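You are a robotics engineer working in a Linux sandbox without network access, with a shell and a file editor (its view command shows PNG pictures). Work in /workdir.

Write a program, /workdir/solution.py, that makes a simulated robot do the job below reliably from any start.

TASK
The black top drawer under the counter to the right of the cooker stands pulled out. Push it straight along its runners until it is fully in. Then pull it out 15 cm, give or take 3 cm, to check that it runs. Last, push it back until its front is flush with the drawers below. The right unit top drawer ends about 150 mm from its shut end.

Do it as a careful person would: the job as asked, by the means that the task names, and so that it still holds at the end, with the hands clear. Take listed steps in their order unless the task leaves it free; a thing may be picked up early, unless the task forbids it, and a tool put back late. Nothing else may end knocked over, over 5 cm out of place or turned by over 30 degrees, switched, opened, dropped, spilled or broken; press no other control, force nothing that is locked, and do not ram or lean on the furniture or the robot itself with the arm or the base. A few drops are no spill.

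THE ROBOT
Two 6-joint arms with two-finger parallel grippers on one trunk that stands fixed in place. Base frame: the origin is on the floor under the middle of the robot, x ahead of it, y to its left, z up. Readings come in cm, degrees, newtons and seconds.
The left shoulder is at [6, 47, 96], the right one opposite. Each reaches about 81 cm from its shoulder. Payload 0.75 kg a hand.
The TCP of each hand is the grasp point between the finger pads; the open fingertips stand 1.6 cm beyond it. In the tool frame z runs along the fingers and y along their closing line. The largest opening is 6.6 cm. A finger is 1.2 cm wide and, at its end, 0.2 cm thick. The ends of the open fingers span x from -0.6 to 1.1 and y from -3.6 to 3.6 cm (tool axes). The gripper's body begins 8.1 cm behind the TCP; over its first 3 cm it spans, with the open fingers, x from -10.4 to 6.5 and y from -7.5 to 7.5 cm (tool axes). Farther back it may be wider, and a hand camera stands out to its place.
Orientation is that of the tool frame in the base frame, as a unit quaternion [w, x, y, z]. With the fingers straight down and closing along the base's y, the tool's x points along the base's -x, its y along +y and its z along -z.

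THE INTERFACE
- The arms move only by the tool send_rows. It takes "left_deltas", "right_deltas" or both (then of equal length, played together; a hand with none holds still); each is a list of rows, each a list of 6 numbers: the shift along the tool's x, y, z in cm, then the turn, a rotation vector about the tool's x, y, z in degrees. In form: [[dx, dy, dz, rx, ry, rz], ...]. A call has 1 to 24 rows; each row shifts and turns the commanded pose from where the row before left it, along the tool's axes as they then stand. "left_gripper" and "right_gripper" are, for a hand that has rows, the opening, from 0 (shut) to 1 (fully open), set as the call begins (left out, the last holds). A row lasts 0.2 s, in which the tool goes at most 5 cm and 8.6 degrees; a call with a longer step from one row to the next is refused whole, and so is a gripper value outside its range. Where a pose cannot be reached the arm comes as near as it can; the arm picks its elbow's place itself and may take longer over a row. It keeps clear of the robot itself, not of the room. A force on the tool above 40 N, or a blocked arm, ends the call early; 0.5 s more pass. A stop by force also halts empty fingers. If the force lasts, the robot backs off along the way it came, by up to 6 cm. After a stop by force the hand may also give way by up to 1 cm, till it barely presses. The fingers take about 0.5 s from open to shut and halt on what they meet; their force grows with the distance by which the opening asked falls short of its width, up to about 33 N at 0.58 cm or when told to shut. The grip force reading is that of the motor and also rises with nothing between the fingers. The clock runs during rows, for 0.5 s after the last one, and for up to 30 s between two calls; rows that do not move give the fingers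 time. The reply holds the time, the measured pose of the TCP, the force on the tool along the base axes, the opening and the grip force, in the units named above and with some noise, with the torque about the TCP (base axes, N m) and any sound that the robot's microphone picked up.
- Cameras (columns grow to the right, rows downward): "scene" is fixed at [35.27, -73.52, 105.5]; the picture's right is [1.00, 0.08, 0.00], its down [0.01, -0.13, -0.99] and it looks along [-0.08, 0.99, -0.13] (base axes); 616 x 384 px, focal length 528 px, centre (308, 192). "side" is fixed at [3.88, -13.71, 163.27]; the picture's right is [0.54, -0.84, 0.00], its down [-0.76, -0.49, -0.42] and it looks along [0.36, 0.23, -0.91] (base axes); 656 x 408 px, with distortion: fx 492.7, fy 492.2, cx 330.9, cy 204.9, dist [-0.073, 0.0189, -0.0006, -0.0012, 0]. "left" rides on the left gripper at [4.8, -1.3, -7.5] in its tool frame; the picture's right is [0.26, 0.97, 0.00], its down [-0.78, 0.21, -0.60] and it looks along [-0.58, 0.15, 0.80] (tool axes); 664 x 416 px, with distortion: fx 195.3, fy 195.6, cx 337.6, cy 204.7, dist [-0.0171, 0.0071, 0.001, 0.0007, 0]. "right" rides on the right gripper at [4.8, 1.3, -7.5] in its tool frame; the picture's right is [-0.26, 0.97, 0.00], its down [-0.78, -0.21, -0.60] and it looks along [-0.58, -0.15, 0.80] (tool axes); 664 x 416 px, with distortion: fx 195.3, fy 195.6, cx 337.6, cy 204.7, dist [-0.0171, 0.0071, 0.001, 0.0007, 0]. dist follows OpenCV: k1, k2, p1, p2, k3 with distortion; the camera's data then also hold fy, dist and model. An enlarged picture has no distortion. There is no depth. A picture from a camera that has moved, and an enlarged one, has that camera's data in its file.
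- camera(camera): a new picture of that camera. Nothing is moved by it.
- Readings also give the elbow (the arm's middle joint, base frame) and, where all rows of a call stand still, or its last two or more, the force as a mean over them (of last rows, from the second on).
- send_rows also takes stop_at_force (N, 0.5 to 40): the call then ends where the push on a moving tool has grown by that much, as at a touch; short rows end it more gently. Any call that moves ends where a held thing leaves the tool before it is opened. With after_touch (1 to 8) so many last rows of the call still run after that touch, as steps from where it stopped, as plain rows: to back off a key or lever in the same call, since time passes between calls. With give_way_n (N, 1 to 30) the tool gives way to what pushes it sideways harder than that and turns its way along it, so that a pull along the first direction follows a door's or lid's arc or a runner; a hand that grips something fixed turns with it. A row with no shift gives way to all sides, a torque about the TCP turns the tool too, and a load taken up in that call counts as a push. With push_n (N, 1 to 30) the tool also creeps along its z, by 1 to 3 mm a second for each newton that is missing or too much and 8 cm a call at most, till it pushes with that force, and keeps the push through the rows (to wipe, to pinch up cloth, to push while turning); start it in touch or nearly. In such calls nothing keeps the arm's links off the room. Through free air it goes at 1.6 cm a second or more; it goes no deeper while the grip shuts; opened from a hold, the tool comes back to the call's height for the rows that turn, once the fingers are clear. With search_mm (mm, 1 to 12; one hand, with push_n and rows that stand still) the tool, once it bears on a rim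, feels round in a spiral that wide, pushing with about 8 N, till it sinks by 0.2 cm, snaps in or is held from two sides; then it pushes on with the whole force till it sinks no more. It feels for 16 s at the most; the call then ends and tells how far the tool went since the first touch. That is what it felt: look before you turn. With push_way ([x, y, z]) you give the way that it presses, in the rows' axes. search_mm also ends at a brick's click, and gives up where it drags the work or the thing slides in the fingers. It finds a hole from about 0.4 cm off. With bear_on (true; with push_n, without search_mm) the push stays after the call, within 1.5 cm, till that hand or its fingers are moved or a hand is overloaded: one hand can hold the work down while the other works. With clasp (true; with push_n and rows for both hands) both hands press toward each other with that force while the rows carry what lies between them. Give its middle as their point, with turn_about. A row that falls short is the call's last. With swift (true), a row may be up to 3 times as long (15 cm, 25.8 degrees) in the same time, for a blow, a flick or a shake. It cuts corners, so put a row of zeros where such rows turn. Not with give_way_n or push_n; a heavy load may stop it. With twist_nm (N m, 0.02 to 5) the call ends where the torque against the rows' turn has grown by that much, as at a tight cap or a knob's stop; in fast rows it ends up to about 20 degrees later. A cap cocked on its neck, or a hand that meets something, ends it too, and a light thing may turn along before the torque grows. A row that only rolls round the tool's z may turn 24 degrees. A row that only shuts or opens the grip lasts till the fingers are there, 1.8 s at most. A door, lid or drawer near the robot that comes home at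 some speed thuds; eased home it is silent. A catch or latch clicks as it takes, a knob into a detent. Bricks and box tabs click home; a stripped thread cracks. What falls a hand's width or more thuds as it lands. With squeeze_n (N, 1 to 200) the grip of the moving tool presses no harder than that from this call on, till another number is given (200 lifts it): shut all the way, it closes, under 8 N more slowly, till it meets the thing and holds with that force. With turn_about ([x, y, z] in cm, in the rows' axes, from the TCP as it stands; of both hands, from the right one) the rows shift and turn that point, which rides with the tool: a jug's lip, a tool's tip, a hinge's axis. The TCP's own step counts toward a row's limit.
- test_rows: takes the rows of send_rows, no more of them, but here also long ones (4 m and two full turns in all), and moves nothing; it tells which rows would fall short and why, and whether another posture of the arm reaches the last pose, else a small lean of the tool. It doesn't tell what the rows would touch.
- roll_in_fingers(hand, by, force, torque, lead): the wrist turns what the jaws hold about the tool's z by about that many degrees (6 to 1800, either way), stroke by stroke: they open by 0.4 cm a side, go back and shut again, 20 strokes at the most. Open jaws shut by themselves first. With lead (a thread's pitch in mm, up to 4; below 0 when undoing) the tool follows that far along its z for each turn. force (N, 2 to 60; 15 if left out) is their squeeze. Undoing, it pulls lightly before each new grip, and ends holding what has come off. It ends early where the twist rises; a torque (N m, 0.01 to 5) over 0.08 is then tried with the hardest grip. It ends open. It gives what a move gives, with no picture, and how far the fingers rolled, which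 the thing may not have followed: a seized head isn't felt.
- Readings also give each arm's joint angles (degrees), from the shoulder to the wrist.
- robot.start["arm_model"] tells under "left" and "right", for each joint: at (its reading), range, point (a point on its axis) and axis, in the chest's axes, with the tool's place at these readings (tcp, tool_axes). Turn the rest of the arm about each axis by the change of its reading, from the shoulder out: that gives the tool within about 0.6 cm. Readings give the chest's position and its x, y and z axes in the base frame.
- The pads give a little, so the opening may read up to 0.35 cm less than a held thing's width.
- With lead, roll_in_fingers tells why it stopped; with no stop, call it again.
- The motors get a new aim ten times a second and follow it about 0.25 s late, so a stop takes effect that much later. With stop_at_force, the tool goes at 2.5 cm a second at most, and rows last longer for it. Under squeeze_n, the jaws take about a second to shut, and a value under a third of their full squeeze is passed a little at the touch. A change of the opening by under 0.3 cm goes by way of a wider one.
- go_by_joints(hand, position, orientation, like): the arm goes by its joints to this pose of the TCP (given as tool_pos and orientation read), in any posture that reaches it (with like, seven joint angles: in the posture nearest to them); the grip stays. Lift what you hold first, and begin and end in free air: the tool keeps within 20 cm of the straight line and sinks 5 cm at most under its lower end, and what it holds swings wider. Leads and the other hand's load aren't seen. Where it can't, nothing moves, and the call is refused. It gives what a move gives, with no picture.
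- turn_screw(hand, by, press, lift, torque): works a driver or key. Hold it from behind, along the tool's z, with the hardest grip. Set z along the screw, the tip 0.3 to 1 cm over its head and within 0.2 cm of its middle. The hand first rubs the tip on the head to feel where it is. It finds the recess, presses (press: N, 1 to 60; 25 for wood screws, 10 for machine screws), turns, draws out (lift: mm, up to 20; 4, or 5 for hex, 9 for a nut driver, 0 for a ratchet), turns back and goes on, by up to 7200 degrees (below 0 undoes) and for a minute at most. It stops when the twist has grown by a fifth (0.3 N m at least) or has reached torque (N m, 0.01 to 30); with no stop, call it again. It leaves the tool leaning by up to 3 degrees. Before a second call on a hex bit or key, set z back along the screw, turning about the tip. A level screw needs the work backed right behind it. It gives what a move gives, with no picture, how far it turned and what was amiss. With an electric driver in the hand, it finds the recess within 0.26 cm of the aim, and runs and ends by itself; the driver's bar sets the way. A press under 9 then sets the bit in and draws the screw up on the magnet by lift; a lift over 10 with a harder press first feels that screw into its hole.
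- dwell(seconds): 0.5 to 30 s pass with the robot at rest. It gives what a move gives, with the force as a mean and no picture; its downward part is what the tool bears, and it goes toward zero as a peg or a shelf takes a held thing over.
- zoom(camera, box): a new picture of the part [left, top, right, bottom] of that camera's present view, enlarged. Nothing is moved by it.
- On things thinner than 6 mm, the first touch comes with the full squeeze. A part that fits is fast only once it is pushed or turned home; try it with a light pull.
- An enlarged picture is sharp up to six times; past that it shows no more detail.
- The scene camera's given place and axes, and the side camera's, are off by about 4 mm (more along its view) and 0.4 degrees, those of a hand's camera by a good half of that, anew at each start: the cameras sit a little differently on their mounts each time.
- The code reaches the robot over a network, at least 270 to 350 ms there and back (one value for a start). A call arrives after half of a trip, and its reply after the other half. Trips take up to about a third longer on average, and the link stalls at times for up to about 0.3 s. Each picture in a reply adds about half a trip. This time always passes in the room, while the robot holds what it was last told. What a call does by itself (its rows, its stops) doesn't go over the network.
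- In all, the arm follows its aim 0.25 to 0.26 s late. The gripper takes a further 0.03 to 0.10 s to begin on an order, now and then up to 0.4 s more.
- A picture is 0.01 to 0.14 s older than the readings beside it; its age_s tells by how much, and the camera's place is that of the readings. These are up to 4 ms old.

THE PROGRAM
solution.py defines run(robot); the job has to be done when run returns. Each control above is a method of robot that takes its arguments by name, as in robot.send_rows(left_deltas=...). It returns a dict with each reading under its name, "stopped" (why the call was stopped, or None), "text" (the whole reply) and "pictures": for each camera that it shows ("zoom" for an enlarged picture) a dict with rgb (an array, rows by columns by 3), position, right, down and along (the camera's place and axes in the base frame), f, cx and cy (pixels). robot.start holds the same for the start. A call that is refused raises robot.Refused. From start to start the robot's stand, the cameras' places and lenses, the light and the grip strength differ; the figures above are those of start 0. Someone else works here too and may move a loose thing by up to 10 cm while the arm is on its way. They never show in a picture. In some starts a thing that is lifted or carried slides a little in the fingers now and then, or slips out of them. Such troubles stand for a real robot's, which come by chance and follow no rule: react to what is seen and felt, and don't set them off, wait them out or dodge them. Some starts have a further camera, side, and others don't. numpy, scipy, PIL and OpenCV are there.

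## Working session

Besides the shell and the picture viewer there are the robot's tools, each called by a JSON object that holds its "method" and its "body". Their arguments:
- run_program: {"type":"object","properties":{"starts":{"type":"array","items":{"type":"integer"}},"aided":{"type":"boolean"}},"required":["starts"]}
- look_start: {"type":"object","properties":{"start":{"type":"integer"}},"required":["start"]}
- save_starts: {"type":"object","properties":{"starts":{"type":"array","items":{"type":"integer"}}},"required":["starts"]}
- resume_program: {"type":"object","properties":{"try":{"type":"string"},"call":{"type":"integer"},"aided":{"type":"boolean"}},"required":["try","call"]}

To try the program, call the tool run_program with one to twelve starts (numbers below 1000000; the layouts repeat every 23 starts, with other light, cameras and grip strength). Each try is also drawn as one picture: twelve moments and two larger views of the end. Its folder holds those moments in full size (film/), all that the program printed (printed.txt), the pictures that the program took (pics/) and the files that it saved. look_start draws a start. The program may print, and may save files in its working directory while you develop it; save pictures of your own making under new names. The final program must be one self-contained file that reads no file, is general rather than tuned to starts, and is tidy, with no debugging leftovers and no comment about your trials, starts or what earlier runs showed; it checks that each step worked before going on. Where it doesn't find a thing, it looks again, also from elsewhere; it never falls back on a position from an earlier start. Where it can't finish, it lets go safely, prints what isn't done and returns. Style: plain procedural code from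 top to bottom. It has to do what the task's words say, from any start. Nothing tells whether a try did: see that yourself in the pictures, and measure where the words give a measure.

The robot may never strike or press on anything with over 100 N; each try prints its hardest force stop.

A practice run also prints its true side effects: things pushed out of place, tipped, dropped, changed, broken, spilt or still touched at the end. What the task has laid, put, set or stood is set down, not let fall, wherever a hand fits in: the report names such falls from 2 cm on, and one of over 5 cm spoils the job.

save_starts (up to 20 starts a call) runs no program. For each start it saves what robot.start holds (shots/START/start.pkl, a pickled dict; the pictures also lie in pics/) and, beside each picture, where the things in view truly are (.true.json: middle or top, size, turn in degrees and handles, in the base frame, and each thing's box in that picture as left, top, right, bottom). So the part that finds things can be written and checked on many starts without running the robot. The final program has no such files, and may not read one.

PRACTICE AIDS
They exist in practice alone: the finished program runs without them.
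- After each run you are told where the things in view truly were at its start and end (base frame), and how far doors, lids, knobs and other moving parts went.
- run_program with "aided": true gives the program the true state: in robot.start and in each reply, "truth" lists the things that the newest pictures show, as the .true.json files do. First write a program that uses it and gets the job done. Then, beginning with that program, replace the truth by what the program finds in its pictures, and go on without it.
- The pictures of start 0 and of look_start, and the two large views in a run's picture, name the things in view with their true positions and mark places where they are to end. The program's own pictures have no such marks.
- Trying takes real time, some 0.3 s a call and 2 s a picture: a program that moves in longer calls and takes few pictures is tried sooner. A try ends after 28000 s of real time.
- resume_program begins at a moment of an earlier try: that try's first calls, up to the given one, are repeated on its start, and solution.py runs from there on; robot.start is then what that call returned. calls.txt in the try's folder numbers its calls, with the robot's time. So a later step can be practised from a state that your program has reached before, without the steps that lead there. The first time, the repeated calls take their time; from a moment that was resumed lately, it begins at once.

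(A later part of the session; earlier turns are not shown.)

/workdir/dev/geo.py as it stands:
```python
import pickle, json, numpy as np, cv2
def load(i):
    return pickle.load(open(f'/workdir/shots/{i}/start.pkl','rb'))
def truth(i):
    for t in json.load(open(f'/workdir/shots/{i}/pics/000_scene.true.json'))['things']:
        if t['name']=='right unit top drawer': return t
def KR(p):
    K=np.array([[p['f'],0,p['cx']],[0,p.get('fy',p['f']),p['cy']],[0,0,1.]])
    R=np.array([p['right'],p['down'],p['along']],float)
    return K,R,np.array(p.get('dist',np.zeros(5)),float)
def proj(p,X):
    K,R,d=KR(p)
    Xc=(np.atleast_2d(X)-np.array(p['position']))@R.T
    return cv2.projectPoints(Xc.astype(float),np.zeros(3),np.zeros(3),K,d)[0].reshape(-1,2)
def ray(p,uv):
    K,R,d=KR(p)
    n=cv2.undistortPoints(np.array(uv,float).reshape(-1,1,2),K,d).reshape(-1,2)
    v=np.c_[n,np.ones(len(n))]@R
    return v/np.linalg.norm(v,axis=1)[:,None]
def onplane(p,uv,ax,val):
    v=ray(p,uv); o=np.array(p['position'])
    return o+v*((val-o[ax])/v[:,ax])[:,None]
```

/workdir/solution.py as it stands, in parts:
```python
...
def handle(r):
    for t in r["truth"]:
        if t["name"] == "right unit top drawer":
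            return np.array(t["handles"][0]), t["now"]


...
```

```bash
cd /workdir; cp solution.py dev/explore2.py; cat > dev/core.py <<'EOF'
"""Push the top drawer fully in, pull it out 15 cm, and push it back flush.

The drawer is found by its steel bar handle, with the hand cameras. Shut fingertips push on the
front just above the bar; the pull is made with the bar in the grip. Lengths are in cm.
An arm is a dict: its hand's name, its commanded pose and the last reply. A bar's pose is its
middle and its heading, the angle from the base's x to the way in which the drawer shuts.
"""
import cv2
import numpy as np
from scipy.optimize import least_squares
from scipy.spatial.transform import Rotation

SIDE = {"left": 1, "right": -1}

# The job.
PULL = 15.0
PULL_TOLERANCE = 2.0
FLUSH_TOLERANCE = 0.8
TRIES = 4

# The handle.
BAR_LENGTH = 18.0
BAR_RADIUS = 0.6

# The hand. Tilts are the fingers' angle from straight down toward the drawer, in degrees.
FINGERTIP = 1.6
SLANT = 12
GRIP_TILT = 55
GRIP_OPENING = 0.65
PUSH_HEIGHT = 2.5
PUSH_SPEED = 1.0
LONGEST_STROKE = 45.0

# Unrolled pictures: pixels per radian, sideways reach per unit of range, dips below level.
SCALE = 260.0
SPAN = 2.2
DIPS = np.radians([-10, 115])


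# ---------------------------------------------------------------- moving

def read_pose(reply, hand):
    w, x, y, z = reply[hand + "_orientation"]
    return np.array(reply[hand + "_tool_pos"], float), Rotation.from_quat([x, y, z, w]).as_matrix()


def where(arm):
    return read_pose(arm["reply"], arm["hand"])[0]


def drawer_axes(heading):
    """Columns: the way in along the runners, along the bar to the left, and up."""
    return Rotation.from_euler("z", heading).as_matrix()


def work_attitude(hand, heading, tilt):
    """Fingers tilted toward the drawer and closing across the bar, the wrist on its own side."""
    side, tilt, slant = SIDE[hand], np.radians(tilt), np.radians(SLANT)
    y = side * np.array([np.cos(tilt), 0, np.sin(tilt)])
    z = np.array([np.cos(slant) * np.sin(tilt), -side * np.sin(slant), -np.cos(slant) * np.cos(tilt)])
    return drawer_axes(heading) @ np.column_stack([np.cross(y, z), y, z])


def survey_attitude(hand, tilt):
    """Fingers tilted forward and a little inward, with the camera's wide side level."""
    turn = Rotation.from_euler("yz", [180 - tilt, -20 * SIDE[hand]], degrees=True)
    return turn.as_matrix()


def move(robot, arm, position, attitude=None, speed=15.0, opening=None, stop=None):
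    """Go straight to a pose at a speed in cm/s. False if the way was blocked."""
    hand = arm["hand"]
    start, start_attitude = arm["aim"]
    position = np.array(position, float)
    attitude = start_attitude if attitude is None else attitude
    turn = Rotation.from_matrix(start_attitude.T @ attitude).as_rotvec()
    count = int(np.ceil(max(np.linalg.norm(position - start) / (0.2 * speed), np.degrees(np.linalg.norm(turn)) / 7, 1)))
    rows = []
    for k in range(count):
        axes = start_attitude @ Rotation.from_rotvec(turn * k / count).as_matrix()
        rows.append((np.r_[axes.T @ (position - start), np.degrees(turn)] / count).tolist())
    options = {}
    if opening is not None:
        options[hand + "_gripper"] = opening
    if stop is not None:
        options["stop_at_force"] = float(stop)
    for k in range(0, count, 24):
        arm["reply"] = robot.send_rows(**{hand + "_deltas": rows[k:k + 24]}, **options)
        if arm["reply"]["stopped"]:
            arm["aim"] = read_pose(arm["reply"], hand)
            return False
    arm["aim"] = (position, attitude)
    return True


def set_fingers(robot, arm, opening):
    """Set the opening, wait for the fingers, and give their gap."""
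    hand = arm["hand"]
    arm["reply"] = robot.send_rows(**{hand + "_deltas": [[0.0] * 6] * 5, hand + "_gripper": opening})
    if arm["reply"]["stopped"]:
        arm["aim"] = read_pose(arm["reply"], hand)
    return arm["reply"][hand + "_opening"]


def back_off(robot, arm, distance):
    """Draw the hand back along its fingers."""
    position, attitude = arm["aim"]
    return move(robot, arm, position - distance * attitude[:, 2], speed=6)


def park(robot, arm):
    """Bring the hand up and aside, over the robot's own stand."""
    position = arm["aim"][0]
    if position[2] < 97:
        move(robot, arm, [position[0], position[1], 100])
    move(robot, arm, [20, 34 * SIDE[arm["hand"]], 110], survey_attitude(arm["hand"], 10), opening=1.0)


# ---------------------------------------------------------------- seeing

def sight(column, row):
    """The line of sight of a pixel of an unrolled picture, in the base frame."""
    dip = DIPS[0] + np.asarray(row) / SCALE
    return np.stack([np.cos(dip), SPAN - np.asarray(column) / SCALE, -np.sin(dip)], -1)


def unroll(picture):
    """Redraw a picture in grey on a cylinder round the base's y, where a bar is an even, level strip."""
    column, row = np.meshgrid(np.arange(2 * SPAN * SCALE), np.arange((DIPS[1] - DIPS[0]) * SCALE))
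    ray = sight(column, row) @ np.array([picture["right"], picture["down"], picture["along"]]).T
    depth = np.maximum(ray[..., 2], 0.2)
    a, b = ray[..., 0] / depth, ray[..., 1] / depth
    k1, k2, p1, p2, k3 = picture.get("dist", np.zeros(5))
    rr = a * a + b * b
    gain = 1 + rr * (k1 + rr * (k2 + rr * k3))
    x = picture["cx"] + picture["f"] * (a * gain + 2 * p1 * a * b + p2 * (rr + 2 * a * a))
    y = picture["cy"] + picture.get("fy", picture["f"]) * (b * gain + p1 * (rr + 2 * b * b) + 2 * p2 * a * b)
    grey = np.asarray(picture["rgb"], np.float32).mean(2)
    seen = (ray[..., 2] > 0.2) & (rr < 5) & (x > 1) & (y > 1) & (x < grey.shape[1] - 2) & (y < grey.shape[0] - 2)
    flat = cv2.remap(grey, x.astype(np.float32), y.astype(np.float32), cv2.INTER_LINEAR,
                     borderMode=cv2.BORDER_REPLICATE)
    return cv2.GaussianBlur(flat, (0, 0), 0.7), seen


def measure_strip(flat, seen, blob, left, top):
    """The columns and rows of a blob's two ends, if it is a whole, straight bar on a dark ground."""
    height, width = blob.shape
    upper, lower = blob.argmax(0), height - 1 - blob[::-1].argmax(0)
    thickness = np.median(lower - upper + 1)
    even = np.abs(lower - upper + 1 - thickness) <= max(1.5, 0.2 * thickness)
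    if even.mean() < 0.6 or not 9 < width / thickness < 26:
        return None
    columns, rows = left + np.flatnonzero(even), top + (upper + lower)[even] / 2
    line = np.polyfit(columns, rows, 1)
    if abs(line[0]) > 0.25 or np.std(rows - np.polyval(line, columns)) > 0.6 + 0.08 * thickness:
        return None

    margin = 6 + width // 12
    columns = np.arange(left - margin, left + width + margin)

    def profile(image, offsets):
        rows = np.polyval(line, columns) + np.asarray(offsets)[:, None]
        maps = np.broadcast_to(columns, rows.shape).astype(np.float32), rows.astype(np.float32)
        return cv2.remap(image.astype(np.float32), *maps, cv2.INTER_LINEAR).mean(0)

    core = profile(flat, np.linspace(-0.3, 0.3, 5) * thickness)
    bright = np.median(core[margin:-margin])
    above = profile(flat, -3 - thickness * np.array([0.7, 1.3, 2.0]))
    below = profile(flat, 3 + thickness * np.array([0.6, 0.9]))
    beyond = max(core[:margin - 4].mean(), core[4 - margin:].mean())
    if profile(seen, [0.0])[margin - 5:5 - margin].min() < 1:
        return None
    if max(np.percentile(above, 85), np.percentile(below, 65), beyond) > 0.55 * bright:
        return None

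    ends = []
    for order in (slice(None), slice(None, None, -1)):
        values, places = core[order], columns[order]
        half = (np.median(values[:margin - 4]) + np.median(values[margin + 3:margin + 4 + width // 10])) / 2
        k = 1 + np.argmax(values[1:] > half)
        ends.append(np.interp(half, values[k - 1:k + 1], places[k - 1:k + 1]))
    if ends[1] - ends[0] < 0.8 * width:
        return None
    return np.array(ends), np.polyval(line, ends)


def find_bars(picture):
    """The bar handles in a picture, highest first: the sight lines to their ends and their rough middles."""
    flat, seen = unroll(picture)
    ground = cv2.morphologyEx(np.where(seen, flat, 255).astype(np.float32), cv2.MORPH_OPEN, np.ones((41, 1)))
    ground = cv2.blur(ground, (5, 1))
    camera = np.array(picture["position"], float)
    bars = []
    for rise in (24, 38, 60, 14):
        mask = ((flat - ground > rise) & (ground < 100) & seen).astype(np.uint8)
        count, labels, boxes, _ = cv2.connectedComponentsWithStats(cv2.morphologyEx(mask, cv2.MORPH_CLOSE, np.ones((3, 3))))
        for label in range(1, count):
            left, top, width, height, area = boxes[label]
            if width < 45 or area < 2.5 * width:
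                continue
            strip = measure_strip(flat, seen, labels[top:top + height, left:left + width] == label, left, top)
            if strip is None:
                continue
            rays = sight(*strip)
            reach = BAR_LENGTH / (rays[0, 1] - rays[1, 1])
            middle = camera + reach * rays.mean(0) + BAR_RADIUS * rays.mean(0) * [1, 0, 1]
            if all(np.linalg.norm(middle - bar["middle"]) > 5 for bar in bars):
                bars.append({"rays": rays / np.linalg.norm(rays, axis=1)[:, None], "middle": middle, "camera": camera})
    return sorted(bars, key=lambda bar: -bar["middle"][2])


def look(robot, arm):
    """The bars that this hand's camera sees now."""
    picture = robot.camera(camera=arm["hand"])["pictures"][arm["hand"]]
    return [dict(bar, tcp=where(arm)) for bar in find_bars(picture)]


def fit_bars(groups):
    """Fit bars that lie one above the other; each group holds the sightings of one bar.

    The hand is truly turned by some degrees from its readings, so that turn is fitted too.
    Gives the bars' middles, their heading, and the misfit in degrees.
    """
    def middles(values):
        return [np.array([x, values[4], z]) for x, z in values[5:].reshape(-1, 2)]

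    def misfits(values):
        turn = Rotation.from_rotvec(values[:3]).as_matrix()
        along = drawer_axes(values[3])[:, 1]
        found = [values[:3] / 15, values[3:4] / 10]
        for middle, group in zip(middles(values), groups):
            for seen in group:
                offset = middle - seen["tcp"] - turn @ (seen["camera"] - seen["tcp"])
                across = offset - along * (offset @ along)
                ends = offset - BAR_RADIUS * across / np.linalg.norm(across) + np.outer([0.5, -0.5], along) * BAR_LENGTH
                found.append((ends / np.linalg.norm(ends, axis=1)[:, None] - seen["rays"] @ turn.T).ravel())
        return np.concatenate(found)

    rough = np.array([group[-1]["middle"] for group in groups])
    fit = least_squares(misfits, np.r_[0, 0, 0, 0, rough[0, 1], rough[:, [0, 2]].ravel()], x_scale="jac")
    return middles(fit.x), fit.x[3], np.degrees(np.sqrt(np.mean(fit.fun[4:] ** 2)))


def survey(robot, arms):
    """Look ahead with both hands for the highest bar on a black front. Gives its rough middle."""
    for x, y, z, tilt in [(15, 15, 97, 36), (20, 15, 100, 50), (15, 24, 103, 30), (24, 15, 104, 22)]:
        found = []
        for arm in sorted(arms, key=lambda arm: abs(where(arm)[1]), reverse=True):
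            hand = arm["hand"]
            move(robot, arm, [x, SIDE[hand] * y, z], survey_attitude(hand, tilt), opening=1.0)
        for arm in arms:
            found += [bar["middle"] for bar in look(robot, arm) if 20 < bar["middle"][0] < 70 and 72 < bar["middle"][2] < 90][:1]
        if found and np.linalg.norm(found[0] - found[-1]) < 12:
            return np.mean(found, 0)
    return None


def view_from(robot, arm, bar, heading, tilt, distance, shift):
    """Look at a bar between the open fingers, from a distance and shifted toward the arm's side."""
    dip = np.radians(85 - tilt)
    position = bar + drawer_axes(heading) @ [-distance * np.cos(dip), SIDE[arm["hand"]] * shift, distance * np.sin(dip)]
    position[2] = max(position[2], np.interp(position[0], [28, 34], [89.5, 70]))  # stay over the robot's stand
    move(robot, arm, position, work_attitude(arm["hand"], heading, tilt), opening=1.0)
    return look(robot, arm)


def locate(robot, arm, bar, heading):
    """Measure the bar expected near this place, from ever nearer views. Gives its middle and heading."""
    tilt = np.interp(bar[0], [32, 38], [40, GRIP_TILT])
    for views in ([(20, 10), (17, 17), (11, 11), (7, 10)], [(24, 13), (19, 19), (14, 14), (9, 12)]):
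        sightings, middle, fitted = [], bar, None
        for distance, shift in views:
            near = [seen for seen in view_from(robot, arm, middle, heading, tilt, distance, shift)
                    if np.linalg.norm(seen["middle"] - middle) < 9]
            sightings += near[:1]
            if len(sightings) >= 2:
                (middle,), fitted, misfit = fit_bars([sightings])
        if len(sightings) >= 3 and misfit < 0.6:
            return middle, fitted
    return None


def stands_out(robot, arm, bar, heading):
    """How far the top bar stands out of the line of the two bars below it; None if they aren't all seen."""
    for tilt, distance, shift in [(24, 22, 13), (32, 24, 15), (20, 24, 17)]:
        column = view_from(robot, arm, bar - [0, 0, 5], heading, tilt, distance + 4, shift)
        column = [seen for seen in column if seen["middle"][2] < bar[2] + 7 and abs(seen["middle"][1] - bar[1]) < 12]
        if len(column) < 3:
            continue
        (top, second, third), _, misfit = fit_bars([[seen] for seen in column[:3]])
        if misfit < 0.3:
            in_line = second + (second - third) * (top[2] - second[2]) / (second[2] - third[2])
            return in_line[0] - top[0]
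    return None


# ---------------------------------------------------------------- working the drawer

def push_to_stop(robot, arm, bar, heading):
    """Ease the drawer in with shut fingertips until it resists, then draw back. Gives the stroke."""
    axes = drawer_axes(heading)

    def push_pose(depth, height):
        # Steep near the robot's own stand, flat farther on, so as to pass under the counter's edge.
        tip = bar + axes @ [depth, 0, height]
        attitude = work_attitude(arm["hand"], heading, np.interp(tip[0], [31, 46], [36, 68]))
        return tip - FINGERTIP * attitude[:, 2], attitude

    if not (move(robot, arm, *push_pose(-4, PUSH_HEIGHT + 4), opening=0.0)
            and move(robot, arm, *push_pose(-1.5, PUSH_HEIGHT + 0.5), speed=6)):
        back_off(robot, arm, 6)
        return None
    height = PUSH_HEIGHT - (where(arm) - arm["aim"][0])[2]
    depth = 1.0
    free = move(robot, arm, *push_pose(depth, height), speed=3)
    while free and depth < LONGEST_STROKE:
        # The reading holds the joints' friction, so the stop is set above what it already shows.
        resistance = -np.dot(arm["reply"][arm["hand"] + "_force"], axes[:, 0])
        depth += 4.5 * PUSH_SPEED
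        free = move(robot, arm, *push_pose(depth, height), speed=PUSH_SPEED, stop=np.clip(21 - resistance, 8, 20))
    stroke = (where(arm) + FINGERTIP * arm["aim"][1][:, 2] - bar) @ axes[:, 0] - 3.5
    move(robot, arm, arm["aim"][0] + axes @ [-9, 0, 2], speed=8)
    return stroke


def push_home(robot, arm, bar, heading):
    """Push the drawer in until its bar is seen in line with those below. Gives the bar's rough middle."""
    for _ in range(TRIES):
        stroke = push_to_stop(robot, arm, bar, heading)
        if stroke is not None:
            bar = bar + drawer_axes(heading)[:, 0] * max(stroke, 0)
            out = stands_out(robot, arm, bar, heading)
            if out is not None and out < FLUSH_TOLERANCE:
                print(f"Pushed the drawer {stroke:.1f} cm to its stop; it is within {abs(out):.1f} cm of the drawers below.")
                return bar
        found = locate(robot, arm, bar, heading)
        if found is None:
            return None
        bar, heading = found
    return None


def take_bar(robot, arm, bar, heading):
    """Shut the fingers on the bar's middle. True if it is between them."""
    attitude = work_attitude(arm["hand"], heading, GRIP_TILT)
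    goal = bar + 0.3 * attitude[:, 2]
    if not move(robot, arm, goal - 5 * attitude[:, 2], attitude, speed=8, opening=GRIP_OPENING):
        return False
    for short in (2.5, 0):
        lag = arm["aim"][0] - where(arm)
        if not move(robot, arm, goal - short * attitude[:, 2] + lag, speed=2.5, stop=16):
            break
    return BAR_RADIUS < set_fingers(robot, arm, 0.0) < 3 * BAR_RADIUS


def let_go(robot, arm):
    """Ease the arm's strain, open the fingers, and draw them off the bar."""
    move(robot, arm, where(arm), speed=3)
    set_fingers(robot, arm, 0.55)
    back_off(robot, arm, 7)


def slide(robot, arm, heading, distance):
    """Draw the held bar out along the runners by a distance (in, if negative). Gives the hand's travel."""
    outward = -drawer_axes(heading)[:, 0]
    start, travel = where(arm), 0.0
    for _ in range(3):
        free = move(robot, arm, arm["aim"][0] + (distance - travel) * outward, speed=3.5)
        travel = (where(arm) - start) @ outward
        if not free or abs(distance - travel) < 0.3 or arm["reply"][arm["hand"] + "_opening"] < BAR_RADIUS:
            break
    return travel


def pull_out(robot, arm, bar, heading):
    """Pull the shut drawer out, let go, and see how far it stands out. Gives the bar's middle and heading."""
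    found = locate(robot, arm, bar, heading)
    if found is None:
        return None
    shut, heading = found
    bar, out, inward = shut, 0.0, drawer_axes(heading)[:, 0]
    for _ in range(TRIES):
        if take_bar(robot, arm, bar, heading):
            bar = bar - inward * slide(robot, arm, heading, PULL - out)
        let_go(robot, arm)
        found = locate(robot, arm, bar, heading) or locate(robot, arm, (bar + shut) / 2, heading) or locate(robot, arm, shut, heading)
        if found is None:
            return None
        bar = found[0]
        out = (shut - bar) @ inward
        if abs(out - PULL) < PULL_TOLERANCE:
            print(f"Pulled the drawer out; it stands {out:.1f} cm from its shut end.")
            return bar, heading
    return None


def do_job(robot, arms):
    """The steps in their order. Gives what is left undone, or None."""
    bar = survey(robot, arms)
    if bar is None:
        return "the drawer's handle was not found, so it was neither shut nor pulled out"
    arm, idle = arms if bar[1] > 0 else arms[::-1]
    park(robot, idle)
    found = locate(robot, arm, bar, 0.0)
    if found is None:
        return "the drawer's handle could not be measured, so it was neither shut nor pulled out"
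    bar, heading = found

    bar = push_home(robot, arm, bar, heading)
    if bar is None:
        return "the drawer was not seen fully in, so it was not pulled out and pushed back"

    found = pull_out(robot, arm, bar, heading)
    if found is None:
        return "the drawer was not seen 15 cm out, so it was not pushed back"

    if push_home(robot, arm, *found) is None:
        return "the drawer was not seen flush with the drawers below at the end"
    return None


def run(robot):
    arms = [{"hand": hand, "aim": read_pose(robot.start, hand), "reply": robot.start} for hand in SIDE]
    undone = do_job(robot, arms)
    for arm in arms:
        park(robot, arm)
    print(f"Not done: {undone}." if undone else "Done: the drawer ran in, out and in again, and is flush.")
EOF
cat > dev/wrap.py <<'EOF'


# ======== development wrapper ========
import pickle
np.set_printoptions(precision=2, suppress=True, linewidth=220)
_log = []; _T = {}; _ctx = {"tag": ""}
def _truth(r):
    for t in r.get("truth", []):
        if t["name"] == "right unit top drawer":
            _T["H"] = np.array(t["handles"][0]); _T["now"] = t["now"]
_move = move
def move(robot, arm, position, attitude=None, **kw):
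    ok = _move(robot, arm, position, attitude, **kw)
    r = arm["reply"]; h = arm["hand"]
    if kw.get("speed", 15) < 10 or not ok:
        print("  mv", r["t"], np.array(position), "err", where(arm) - position, "F", r[h + "_force"], r[h + "_opening"], {k: round(float(v), 1) for k, v in kw.items()}, (r["stopped"] or "")[:90], [l for l in r["text"].split("\n") if "heard" in l or "so far" in l])
    if not ok or (kw.get("speed") == 3 and r[h + "_opening"] < 0.3):
        _zoom(robot, arm)
    return ok
def _zoom(robot, arm):
    p = robot.start["pictures"]["scene"]; d = where(arm) - p["position"]
    u, v = p["cx"] + p["f"] * (d @ p["right"]) / (d @ p["along"]), p["cy"] + p["f"] * (d @ p["down"]) / (d @ p["along"])
    l, t = int(np.clip(u - 120, 0, 616 - 240)), int(np.clip(v - 90, 0, 384 - 150))
    r = robot.zoom(camera="scene", box=[l, t, l + 240, t + 150]); _truth(r)
    _log.append(("zoom", "zoom", r, arm["reply"])); print("     truth", _T)
def look(robot, arm):
    r = robot.camera(camera=arm["hand"]); _truth(r)
    _log.append((_ctx["tag"], arm["hand"], r, arm["reply"]))
    bars = [dict(bar, tcp=where(arm)) for bar in find_bars(r["pictures"][arm["hand"]])]
    print("  look", len(_log) - 1, _ctx["tag"], arm["hand"], where(arm), "->", *[b["middle"] - _T.get("H", 0) for b in bars])
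    return bars
_fit = fit_bars
def fit_bars(groups):
    m, h, e = _fit(groups)
    print("     fit", *[a - _T.get("H", 0) for a in m], "head %.1f misfit %.2f" % (np.degrees(h), e), "now", _T.get("now"))
    return m, h, e
_sf = set_fingers
def set_fingers(robot, arm, opening):
    a = where(arm); g = _sf(robot, arm, opening)
    print("  fingers", opening, g, "moved", where(arm) - a, "at", where(arm), arm["reply"][arm["hand"] + "_force"])
    if opening == 0: 
        _ctx["tag"] = "held"; look(robot, arm)
    return g
def _tagged(name):
    f = globals()[name]
    def g(*a, **k):
        _ctx["tag"] = name; print(name)
        return f(*a, **k)
    globals()[name] = g
for _n in ("survey", "locate", "stands_out", "push_to_stop", "take_bar", "slide", "let_go"):
    _tagged(_n)
_run = run
def run(robot):
    _truth(robot.start)
    try:
        _run(robot)
    finally:
        pickle.dump(_log, open("log.pkl", "wb"))
EOF
cat dev/core.py dev/wrap.py > solution.py
cat > dev/ev1.py <<'EOF'
import sys; sys.path.insert(0,'dev')
from geo import *; from core import *
np.set_printoptions(precision=2,suppress=True,linewidth=200)
for run in sys.argv[1:]:
    log=pickle.load(open(run+'/log.pkl','rb'))
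    print(run)
    for tag,cam,r,_ in log:
        if cam in('scene','zoom') or tag in('pregrip','grip','closed','pulled'): continue
        p=r['pictures'][cam]
        H=np.array([t for t in r['truth'] if t['name']=='right unit top drawer'][0]['handles'][0])
        print(tag,*[b['middle']-H for b in find_bars(p)])
EOF
python3 dev/ev1.py runs/004_start1 runs/004_start3
python3 -c "
import sys; sys.path.insert(0,'dev')
from core import *
print(survey_attitude('left',36).round(2)); print(survey_attitude('left',0).round(2))"
```

```text
runs/004_start1
first [-1.67 -2.12 -1.76]
out0 [ 1.07 -3.04 -2.7 ]
out1 [ 2.4  -2.36 -3.35]
out2 [ 3.43 -1.63 -2.26]
out3 [ 1.85 -2.52 -1.99]
shut0 [ 2.34 -3.69 -1.92]
shut1 [ 4.37 -2.9  -1.42] [  2.74  -2.6  -17.11] [  2.09  -2.01 -29.54]
shut2 [ 4.43 -2.28 -0.74] [  2.72  -1.2  -29.66] [ 13.86   3.88 -33.78]
shut3
half0 [ 2.31 -3.92 -2.18]
half1 [ 4.34 -3.13 -2.34] [ 16.36  -4.79 -31.42]
half2 [ 4.61 -2.25 -1.26] [ 16.85  -3.83 -29.96]
half3
end [-1.08 -3.59 -2.52] [ -2.07  -3.07 -18.44] [ -2.76  -2.75 -31.02]
runs/004_start3
first [ 0.37 -1.51  0.46]
out0 [-0.86 -1.24  0.8 ]
out1 [-1.16 -0.72  1.37]
out2 [-1.37 -0.43  0.73] [33.52  2.19 -0.32]
out3 [18.63  3.11  3.96] [-1.08 -0.95  0.37]
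shut0 [-1.61 -1.4   0.36] [  1.67  -2.95 -20.17] [ -1.6   -2.16 -28.01]
shut1 [-2.17 -0.84  0.44] [  2.3   -5.34 -37.32]
shut2 [-1.97 -0.63  0.1 ] [  1.    -4.93 -38.19]
shut3 [-1.55 -1.14  0.13] [  1.85  -2.84 -22.26]
half0 [-1.52 -1.36  0.43] [ 12.3   -2.63 -27.82]
half1 [-2.03 -0.77  0.77] [ 12.76  -2.78 -28.65]
half2 [-2.01 -0.38  0.31] [ 12.94  -2.56 -30.32]
half3 [-1.5  -1.09  0.11] [ 12.06  -2.23 -28.28]
end [-0.31 -1.63  1.05] [  0.38  -2.09 -15.06] [  0.6   -2.48 -27.36]
[[-0.76  0.34  0.55]
 [ 0.28  0.94 -0.2 ]
 [-0.59  0.   -0.81]]
[[-0.94  0.34  0.  ]
 [ 0.34  0.94 -0.  ]
 [-0.    0.   -1.  ]]
```

{"method": "run_program", "body": {"starts": [1,3], "aided": true}}

```text
start 1: the program ran to its end; ended at 133 s after 68 calls; force stops 0; side effects: none; picture: runs/005_start1/film.png
truly, at the start (base frame, cm): right unit top drawer middle [51.6, -5.5, 78.8], slid to 25.0 (shut 0.0, open 38.5); whisk middle [42.0, -5.0, 79.2], turned -90.0 degrees; rolling pin middle [60.0, -5.0, 79.3], turned -90.0 degrees; right back burner knob middle [39.6, 42.0, 80.7], turned to 0.0 degrees (shut 0.0, open 180.0); cookbook cover middle [76.5, -23.6, 94.9], turned to -0.0 degrees (shut 0.0, open 185.0); cookbook middle [76.5, -23.4, 93.5], turned -99.0 degrees
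truly, at the end (base frame, cm): right unit top drawer middle [76.6, -5.5, 78.8], slid to -0.0 (shut 0.0, open 38.5); right back burner knob middle [39.6, 42.0, 80.7], turned to 0.0 degrees (shut 0.0, open 180.0); right front burner knob middle [39.6, 51.5, 80.7], turned to 0.0 degrees (shut 0.0, open 180.0)
truly, parts that move: right unit top drawer slides from 0 (shut) to 385 (open) mm: 250 at the start, -0 to 250 on the way, -0 at the end; right back burner knob turns from 0 (shut) to 180 (open) degrees: 0 at the start, 0 to 0 on the way, 0 at the end; cookbook cover turns from 0 (shut) to 185 (open) degrees: -0 at the start, -0 to -0 on the way, -0 at the end; right front burner knob turns from 0 (shut) to 180 (open) degrees: 0 at the start, 0 to 0 on the way, 0 at the end; right unit middle drawer slides from 0 (shut) to 385 (open) mm: 0 at the start, 0 to 0 on the way, 0 at the end
.41] [-14.9, -10.0, 6.2]
  look 13 held right [55.7  -7.64 80.41] ->
slide
  mv 82.8 [40.84 -7.75 79.9 ] err [0.61 0.19 0.58] F [12.7, 15.2, -0.2] 0.97 {'speed': 3.5}  []
  mv 84.0 [40.08 -7.76 79.9 ] err [0.71 0.21 0.59] F [11.8, 16.9, -0.5] 0.97 {'speed': 3.5}  []
let_go
  mv 85.1 [40.79 -7.55 80.49] err [-0.11  0.    0.  ] F [-3.0, -0.8, 0.1] 0.97 {'speed': 3.0}  []
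  fingers 0.55 3.67 moved [ 0.12 -0.13 -0.06] at [40.8  -7.68 80.43] [-0.2, 1.7, -3.5]
  mv 89.1 [35.2  -9.09 84.42] err [ 0.18 -0.04 -0.54] F [5.9, 12.0, -9.9] 3.67 {'speed': 6.0}  []
locate
  look 14 locate right [ 23.6  -18.03  90.85] -> [ 3.92 -3.37 -1.98]
  look 15 locate right [ 26.05 -24.88  89.82] -> [ 5.75 -1.8  -1.55] [ 18.66  -4.32 -30.18]
     fit [ 2.5  -2.51  0.63] head -0.5 misfit 0.12 now 15.2
  look 16 locate right [ 31.41 -19.46  87.76] -> [ 4.75 -1.73 -1.2 ] [ 18.16  -3.66 -29.89]
     fit [ 2.12 -2.34  0.24] head -0.2 misfit 0.12 now 15.2
  look 17 locate right [ 34.46 -18.24  85.38] -> [ 4.78 -1.29 -0.86] [ 18.21  -3.36 -29.46]
     fit [ 2.1  -2.34  0.16] head -0.2 misfit 0.11 now 15.2
Pulled the drawer out; it stands 15.0 cm from its shut end.
push_to_stop
  mv 100.2 [37.75 -8.21 85.  ] err [-0.21 -0.12  0.66] F [-4.5, -10.0, 4.6] 0.0 {'speed': 6.0}  []
  mv 102.0 [40.17 -8.18 83.73] err [-0.1  -0.14  0.64] F [-7.1, -11.3, 6.8] 0.0 {'speed': 3.0}  []
     truth {'H': array([38.4, -5.5, 80.9]), 'now': 15.2}
  mv 107.7 [44.55 -8.11 83.49] err [-0.4   0.06  0.57] F [-11.7, -12.5, 8.6] 0.0 {'speed': 1.0, 'stop': 13.7}  []
  mv 113.0 [49.05 -8.05 83.49] err [-0.45 -0.03  0.55] F [-14.7, -12.3, 6.7] 0.0 {'speed': 1.0, 'stop': 9.1}  []
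  mv 118.4 [53.55 -7.98 83.49] err [-0.4  -0.03  0.52] F [-16.2, -12.0, 6.7] 0.0 {'speed': 1.0, 'stop': 8.0}  []
  mv 123.8 [58.05 -7.91 83.49] err [-0.91  0.22  0.43] F [6.3, 5.7, -1.7] 0.0 {'speed': 1.0, 'stop': 8.0} stopped in row 23 (right hand): the force on the tool changed by as much as was asked; the ['heard: thud']
     truth {'H': array([53.6, -5.5, 80.9]), 'now': -0.0}
  mv 126.2 [48.14 -7.82 85.92] err [ 0.13 -0.22 -0.99] F [10.8, 11.4, -8.6] 0.0 {'speed': 8.0}  []
stands_out
  look 20 stands_out right [ 42.24 -20.99  97.88] -> [ 0.17 -0.7  -0.62] [ -1.34   0.05 -15.94] [ -2.36   0.86 -27.93]
     fit [-1.02 -1.22 -1.35] [ -2.33  -1.22 -17.17] [ -3.4   -1.22 -29.25] head -1.7 misfit 0.02 now -0.0
Pushed the drawer 14.6 cm to its stop; it is within 0.1 cm of the drawers below.
Done: the drawer ran in, out and in again, and is flush.

start 3: the program ran to its end; ended at 136 s after 68 calls; force stops 0; side effects: none; picture: runs/005_start3/film.png
truly, at the start (base frame, cm): right unit top drawer middle [51.6, 4.5, 78.8], slid to 25.0 (shut 0.0, open 38.5); whisk middle [42.0, 5.0, 79.2], turned -90.0 degrees; rolling pin middle [60.0, 5.0, 79.3], turned -90.0 degrees; cookbook cover middle [76.5, -13.6, 94.9], turned to -0.0 degrees (shut 0.0, open 185.0); cookbook middle [76.5, -13.4, 93.5], turned -99.0 degrees; right back burner knob middle [39.6, 52.0, 80.7], turned to 0.0 degrees (shut 0.0, open 180.0)
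truly, at the end (base frame, cm): right unit top drawer middle [76.5, 4.5, 78.8], slid to 0.03 (shut 0.0, open 38.5); right back burner knob middle [39.6, 52.0, 80.7], turned to 0.0 degrees (shut 0.0, open 180.0); right front burner knob middle [39.6, 61.5, 80.7], turned to 0.0 degrees (shut 0.0, open 180.0)
truly, parts that move: right unit top drawer slides from 0 (shut) to 385 (open) mm: 250 at the start, -0 to 250 on the way, 0.3 at the end; cookbook cover turns from 0 (shut) to 185 (open) degrees: -0 at the start, -0 to -0 on the way, -0 at the end; right back burner knob turns from 0 (shut) to 180 (open) degrees: 0 at the start, 0 to 0 on the way, 0 at the end; right front burner knob turns from 0 (shut) to 180 (open) degrees: 0 at the start, 0 to 0 on the way, 0 at the end; right unit middle drawer slides from 0 (shut) to 385 (open) mm: 0 at the start, 0 to 0 on the way, 0 at the end
t [52.94  3.53 80.52] [-9.3, 10.9, 8.7]
  look 13 held left [52.94  3.53 80.52] ->
slide
  mv 83.8 [37.73  3.49 79.24] err [1.38 0.17 1.17] F [10.8, -7.7, 2.4] 0.85 {'speed': 3.5}  []
  mv 85.0 [36.56  3.49 79.24] err [1.45 0.17 1.16] F [11.1, -6.9, 4.0] 0.85 {'speed': 3.5}  []
let_go
  mv 86.6 [38.01  3.66 80.4 ] err [0.02 0.01 0.01] F [-1.7, -4.7, -2.5] 0.85 {'speed': 3.0}  []
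  fingers 0.55 3.65 moved [ 0.12  0.09 -0.05] at [38.15  3.76 80.36] [-0.7, -2.5, -2.7]
  mv 90.6 [32.41  5.14 84.33] err [ 0.09  0.36 -0.7 ] F [4.5, -12.5, -9.7] 3.65 {'speed': 6.0}  []
locate
  look 14 locate left [20.77 13.41 90.4 ] -> [-1.67 -1.23  0.32] [ 12.96  -2.46 -27.88]
  look 15 locate left [23.07 20.38 89.55] -> [-2.   -0.69  0.32] [ 12.67  -2.09 -28.09]
     fit [-1.24 -0.8  -1.21] head 0.1 misfit 0.07 now 14.97
  look 16 locate left [27.78 15.07 90.12] -> [-1.82 -0.82  0.35] [ 12.85  -2.11 -28.07]
     fit [-1.12 -0.9  -0.48] head -0.2 misfit 0.11 now 14.97
  look 17 locate left [31.46 13.79 84.92] -> [-1.71 -0.55  0.  ] [ 12.75  -1.81 -28.67]
     fit [-0.96 -0.86 -0.67] head -0.2 misfit 0.10 now 14.97
Pulled the drawer out; it stands 14.9 cm from its shut end.
push_to_stop
  mv 102.2 [35.    3.98 84.29] err [-0.27  0.19  0.87] F [-6.4, 11.9, 5.4] 0.0 {'speed': 6.0}  []
  mv 104.0 [37.41  3.97 82.82] err [-0.27  0.11  0.9 ] F [-5.6, 12.3, 5.4] 0.0 {'speed': 3.0}  []
     truth {'H': array([38.6,  4.5, 80.9]), 'now': 14.97}
  mv 109.7 [41.77  3.95 82.6 ] err [-0.69 -0.05  0.63] F [-11.4, 13.6, 7.5] 0.0 {'speed': 1.0, 'stop': 15.3}  []
  mv 115.1 [46.19  3.93 82.45] err [-0.76 -0.15  0.56] F [-11.3, 13.4, 8.5] 0.0 {'speed': 1.0, 'stop': 9.5}  []
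  mv 120.5 [50.69  3.9  82.45] err [-0.65 -0.15  0.58] F [-14.9, 13.5, 7.5] 0.0 {'speed': 1.0, 'stop': 9.6}  []
  mv 126.2 [55.19  3.88 82.45] err [-0.9  -0.34  0.56] F [-1.0, 0.7, 0.9] 0.0 {'speed': 1.0, 'stop': 8.0} stopped in row 23 (left hand): the force on the tool changed by as much as was asked; the  []
     truth {'H': array([53.6,  4.5, 80.9]), 'now': -0.0}
  mv 128.6 [45.29  3.59 85.01] err [ 0.28  0.15 -1.35] F [8.4, -13.8, -11.3] 0.0 {'speed': 8.0}  []
stands_out
  look 20 stands_out left [39.56 16.7  96.94] -> [ 0.44 -0.35  0.46] [  0.76  -0.39 -15.47] [  1.12  -0.56 -28.18]
     fit [ 0.4  -0.31  0.37] [  0.78  -0.31 -15.68] [  1.06  -0.31 -28.24] head 0.1 misfit 0.02 now 0.03
Pushed the drawer 14.6 cm to its stop; it is within 0.0 cm of the drawers below.
Done: the drawer ran in, out and in again, and is flush.
```

```bash
cd /workdir; head -48 runs/005_start1/printed.txt | cut -c1-200; echo; sed -n '14,50p' runs/005_start3/printed.txt | cut -c1-200 | grep -v -e look -e fit; python3 -c "
import sys; sys.path.insert(0,'dev')
from geo import *
ims=[]
for run in ('005_start1','005_start3'):
  log=pickle.load(open(f'runs/{run}/log.pkl','rb'))
  z=[r['pictures']['zoom']['rgb'] for tag,cam,r,_ in log if cam=='zoom']
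  ims.append(np.hstack([(255*(cv2.resize(a,(640,400))/255)**.6).astype(np.uint8) for a in (z[0],z[1],z[-1])]))
cv2.imwrite('v.png',np.vstack(ims)[...,::-1])
"
```

```text
survey
  look 0 survey left [15.18 14.85 96.76] -> [ 2.23  1.15 -1.17]
  look 1 survey right [ 15.1  -14.82  97.24] -> [ 0.78 -3.02 -2.56]
locate
  look 2 locate right [ 16.2  -16.4   93.63] -> [ 2.27 -2.87 -2.8 ]
  look 3 locate right [ 18.26 -23.29  91.04] -> [ 4.12 -1.6  -2.87]
     fit [ 1.7  -1.94 -0.78] head 0.1 misfit 0.08 now 25.0
  look 4 locate right [ 22.6 -18.9  89.7] -> [ 3.3  -1.5  -2.21]
     fit [ 1.72 -1.87 -0.37] head -0.1 misfit 0.08 now 25.0
  look 5 locate right [ 25.35 -17.83  89.7 ] -> [ 2.78 -1.31 -1.78]
     fit [ 1.51 -1.92 -0.28] head -0.3 misfit 0.11 now 25.0
push_to_stop
  mv 20.1 [27.68 -7.74 84.88] err [-0.01 -0.33  0.33] F [-5.2, -12.7, 3.4] 0.0 {'speed': 6.0}  []
  mv 21.9 [30.18 -7.75 84.05] err [-0.01 -0.26  0.28] F [-5.9, -12.5, 4.1] 0.0 {'speed': 3.0}  []
     truth {'H': array([28.6, -5.5, 80.9]), 'now': 25.0}
  mv 27.5 [34.48 -7.77 83.88] err [-0.46  0.06  0.28] F [-9.2, -10.7, 5.4] 0.0 {'speed': 1.0, 'stop': 15.2}  []
  mv 32.7 [38.81 -7.79 83.68] err [-0.45  0.2   0.2 ] F [-10.3, -14.0, 6.2] 0.0 {'speed': 1.0, 'stop': 11.9}  []
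  mv 37.9 [43.18 -7.81 83.45] err [-0.35  0.1   0.2 ] F [-11.2, -12.1, 6.5] 0.0 {'speed': 1.0, 'stop': 10.8}  []
  mv 43.3 [47.65 -7.84 83.38] err [-0.39  0.08  0.21] F [-13.7, -13.0, 6.7] 0.0 {'speed': 1.0, 'stop': 9.9}  []
  mv 48.7 [52.15 -7.86 83.38] err [-0.33  0.1   0.2 ] F [-15.5, -14.1, 6.8] 0.0 {'speed': 1.0, 'stop': 8.0}  []
  mv 54.1 [56.65 -7.88 83.38] err [-0.28  0.13  0.16] F [-17.1, -14.9, 6.4] 0.0 {'speed': 1.0, 'stop': 8.0}  []
  mv 56.1 [61.15 -7.91 83.38] err [-4.02  0.36  0.13] F [5.6, 5.0, 0.3] 0.0 {'speed': 1.0, 'stop': 8.0} stopped in row 6 (right hand): the force on the tool changed by as much as was asked; the  ['hea
     truth {'H': array([53.6, -5.5, 80.9]), 'now': -0.0}
  mv 58.6 [48.13 -7.5  85.51] err [ 0.14 -0.14 -1.09] F [10.0, 12.1, -10.2] 0.0 {'speed': 8.0}  []
stands_out
  look 8 stands_out right [ 42.13 -20.66  97.4 ] -> [ 0.27 -0.76 -0.81] [ -1.28  -0.   -16.15] [ -2.3    0.73 -28.15]
     fit [-0.93 -1.25 -1.44] [ -2.31  -1.25 -17.18] [ -3.33  -1.25 -29.38] head -1.7 misfit 0.01 now -0.0
Pushed the drawer 25.0 cm to its stop; it is within 0.0 cm of the drawers below.
locate
  look 9 locate right [ 37.82 -17.45  91.57] -> [ 3.54 -3.35 -1.52] [  2.23  -2.74 -17.44]
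  look 10 locate right [ 40.32 -24.37  89.08] -> [14.41 18.89 15.9 ] [ 5.58 -2.1  -0.57] [  3.81  -2.21 -16.34] [  6.     0.21 -33.89]
     fit [ 2.55 -2.64  1.8 ] head -0.8 misfit 0.15 now -0.0
  look 11 locate right [ 46.25 -19.31  88.83] -> [ 4.12 -1.92 -0.66] [  2.06  -0.95 -28.35] [ 10.28   3.26 -30.51]
     fit [ 1.75 -2.3   0.14] head 0.6 misfit 0.22 now -0.0
  look 12 locate right [ 48.9  -17.92  85.22] -> [ 4.3  -1.72 -0.5 ] [  2.91  -0.44 -30.51] [ 12.01   4.52 -34.48]
     fit [ 1.89 -2.27 -0.12] head 0.8 misfit 0.20 now -0.0
take_bar
  mv 71.0 [51.74 -8.8  83.41] err [-0.02 -0.43  0.62] F [-10.7, -12.2, 5.9] 4.29 {'speed': 8.0, 'opening': 0.7}  []
  mv 73.1 [53.75 -7.82 81.4 ] err [-0.1  -0.18  0.7 ] F [-11.9, -11.0, 5.7] 4.29 {'speed': 2.5, 'stop': 16.0}  []
  mv 75.1 [55.83 -7.53 79.9 ] err [-0.11 -0.13  0.66] F [-12.9, -10.8, 7.5] 4.29 {'speed': 2.5, 'stop': 16.0}  []
  fingers 0.0 1.01 moved [-0.02  0.02 -0.15] at [55.7  -7.64 80.41] [-14.9, -10.0, 6.2]
  look 13 held right [55.7  -7.64 80.41] ->
slide
  mv 82.8 [40.84 -7.75 79.9 ] err [0.61 0.19 0.58] F [12.7, 15.2, -0.2] 0.97 {'speed': 3.5}  []
  mv 84.0 [40.08 -7.76 79.9 ] err [0.71 0.21 0.59] F [11.8, 16.9, -0.5] 0.97 {'speed': 3.5}  []
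let_go
  mv 85.1 [40.79 -7.55 80.49] err [-0.11  0.    0.  ] F [-3.0, -0.8, 0.1] 0.97 {'speed': 3.0}  []
  fingers 0.55 3.67 moved [ 0.12 -0.13 -0.06] at [40.8  -7.68 80.43] [-0.2, 1.7, -3.5]

  mv 22.2 [27.54  4.02 83.39] err [-0.11  0.33  0.42] F [-5.1, 12.7, 4.7] 0.0 {'speed': 3.0}  []
     truth {'H': array([28.6,  4.5, 80.9]), 'now': 25.0}
  mv 28.0 [31.95  4.01 83.32] err [-0.49 -0.07  0.24] F [-7.2, 7.3, 6.1] 0.0 {'speed': 1.0, 'stop': 15.8}  []
  mv 33.2 [36.26  3.99 83.14] err [-0.59 -0.12  0.15] F [-9.8, 13.1, 5.9] 0.0 {'speed': 1.0, 'stop': 13.8}  []
  mv 38.4 [40.61  3.97 82.93] err [-0.78 -0.23 -0.01] F [-10.2, 12.1, 5.7] 0.0 {'speed': 1.0, 'stop': 11.1}  []
  mv 43.8 [45.01  3.95 82.71] err [-0.67 -0.3  -0.07] F [-10.8, 11.7, 8.1] 0.0 {'speed': 1.0, 'stop': 10.8}  []
  mv 49.2 [49.51  3.94 82.71] err [-0.5  -0.31  0.08] F [-14.1, 12.6, 8.1] 0.0 {'speed': 1.0, 'stop': 10.2}  []
  mv 54.6 [54.01  3.92 82.71] err [-0.41 -0.35  0.12] F [-16.2, 15.0, 7.1] 0.0 {'speed': 1.0, 'stop': 8.0}  []
  mv 56.6 [58.51  3.9  82.71] err [-4.21 -0.46  0.04] F [2.6, -4.3, 0.1] 0.0 {'speed': 1.0, 'stop': 8.0} stopped in row 6 (left hand): the force on the tool changed by as much as was asked; the c ['he
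     truth {'H': array([53.6,  4.5, 80.9]), 'now': -0.0}
  mv 59.0 [45.3   3.48 84.75] err [ 0.07  0.32 -1.24] F [9.6, -12.7, -11.1] 0.0 {'speed': 8.0}  []
stands_out
Pushed the drawer 24.8 cm to its stop; it is within 0.1 cm of the drawers below.
locate
take_bar
  mv 72.0 [48.75  4.49 82.95] err [0.07 0.33 0.99] F [-8.8, 14.5, 5.2] 4.3 {'speed': 8.0, 'opening': 0.7}  []
  mv 74.1 [50.69  3.64 80.55] err [0.02 0.02 0.9 ] F [-10.7, 12.9, 6.2] 4.3 {'speed': 2.5, 'stop': 16.0}  []
  mv 75.9 [52.73  3.41 79.24] err [-0.11  0.11  0.97] F [-11.2, 13.2, 7.0] 4.3 {'speed': 2.5, 'stop': 16.0}  []
  fingers 0.0 0.85 moved [0.32 0.01 0.31] at [52.94  3.53 80.52] [-9.3, 10.9, 8.7]
slide
  mv 83.8 [37.73  3.49 79.24] err [1.38 0.17 1.17] F [10.8, -7.7, 2.4] 0.85 {'speed': 3.5}  []
  mv 85.0 [36.56  3.49 79.24] err [1.45 0.17 1.16] F [11.1, -6.9, 4.0] 0.85 {'speed': 3.5}  []
let_go
  mv 86.6 [38.01  3.66 80.4 ] err [0.02 0.01 0.01] F [-1.7, -4.7, -2.5] 0.85 {'speed': 3.0}  []
  fingers 0.55 3.65 moved [ 0.12  0.09 -0.05] at [38.15  3.76 80.36] [-0.7, -2.5, -2.7]
  mv 90.6 [32.41  5.14 84.33] err [ 0.09  0.36 -0.7 ] F [4.5, -12.5, -9.7] 3.65 {'speed': 6.0}  []
locate
```

View /workdir/v.png

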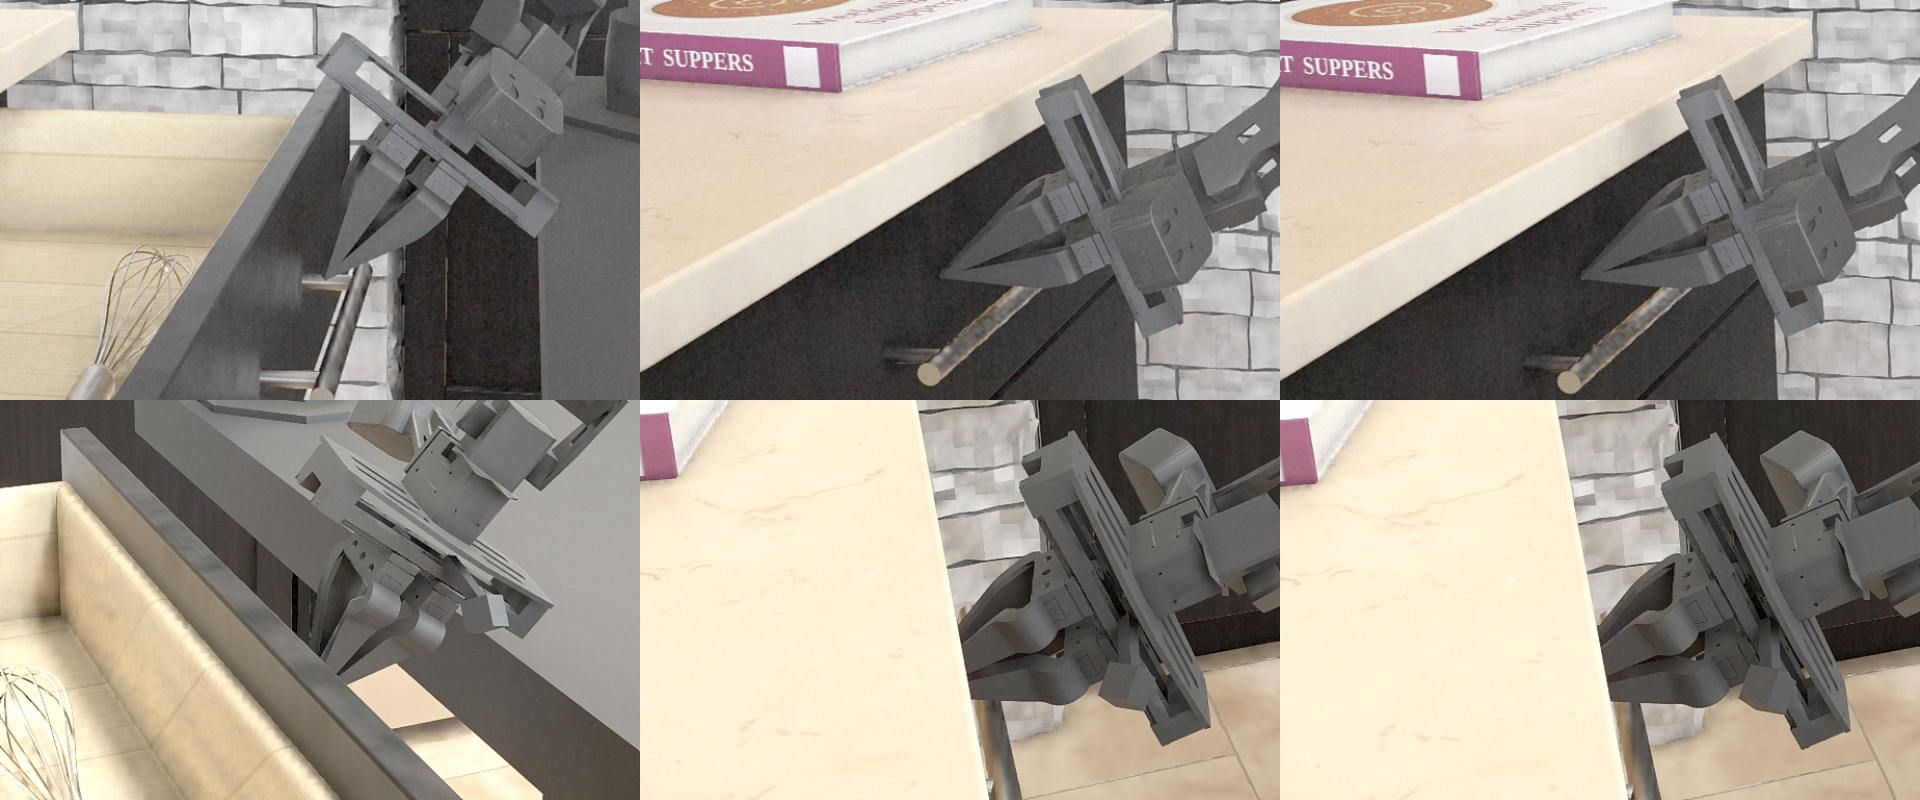

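```bash
cd /workdir; grep -n -E ' (48\.7|54\.1|56\.1) s' runs/005_start1/calls.txt; cat dev/core.py > solution.py; cat >> solution.py <<'EOF'

def run(robot):
    np.set_printoptions(precision=2, suppress=True, linewidth=220)
    arm = {"hand": "right", "reply": robot.start}
    R = work_attitude("right", 0, 68)
    arm["aim"] = (np.array([52.15, -7.86, 83.38]), R)
    move(robot, arm, arm["aim"][0] + [3, 0, 0], speed=1.0, stop=8)
    for k in range(14):
        ok = move(robot, arm, arm["aim"][0] + [0.25, 0, 0], speed=0.4, stop=8)
        r = arm["reply"]
        t = [t["now"] for t in robot.camera(camera="scene")["truth"] if t["name"] == "right unit top drawer"]
        print(r["t"], where(arm), arm["aim"][0], r["right_force"], t, ok, [l for l in r["text"].split("\n") if "heard" in l])
        if not ok or r["right_force"][0] < -26: break
EOF
```

```text
22:22 48.7 s send_rows
23:23 54.1 s send_rows
24:24 56.1 s send_rows
```

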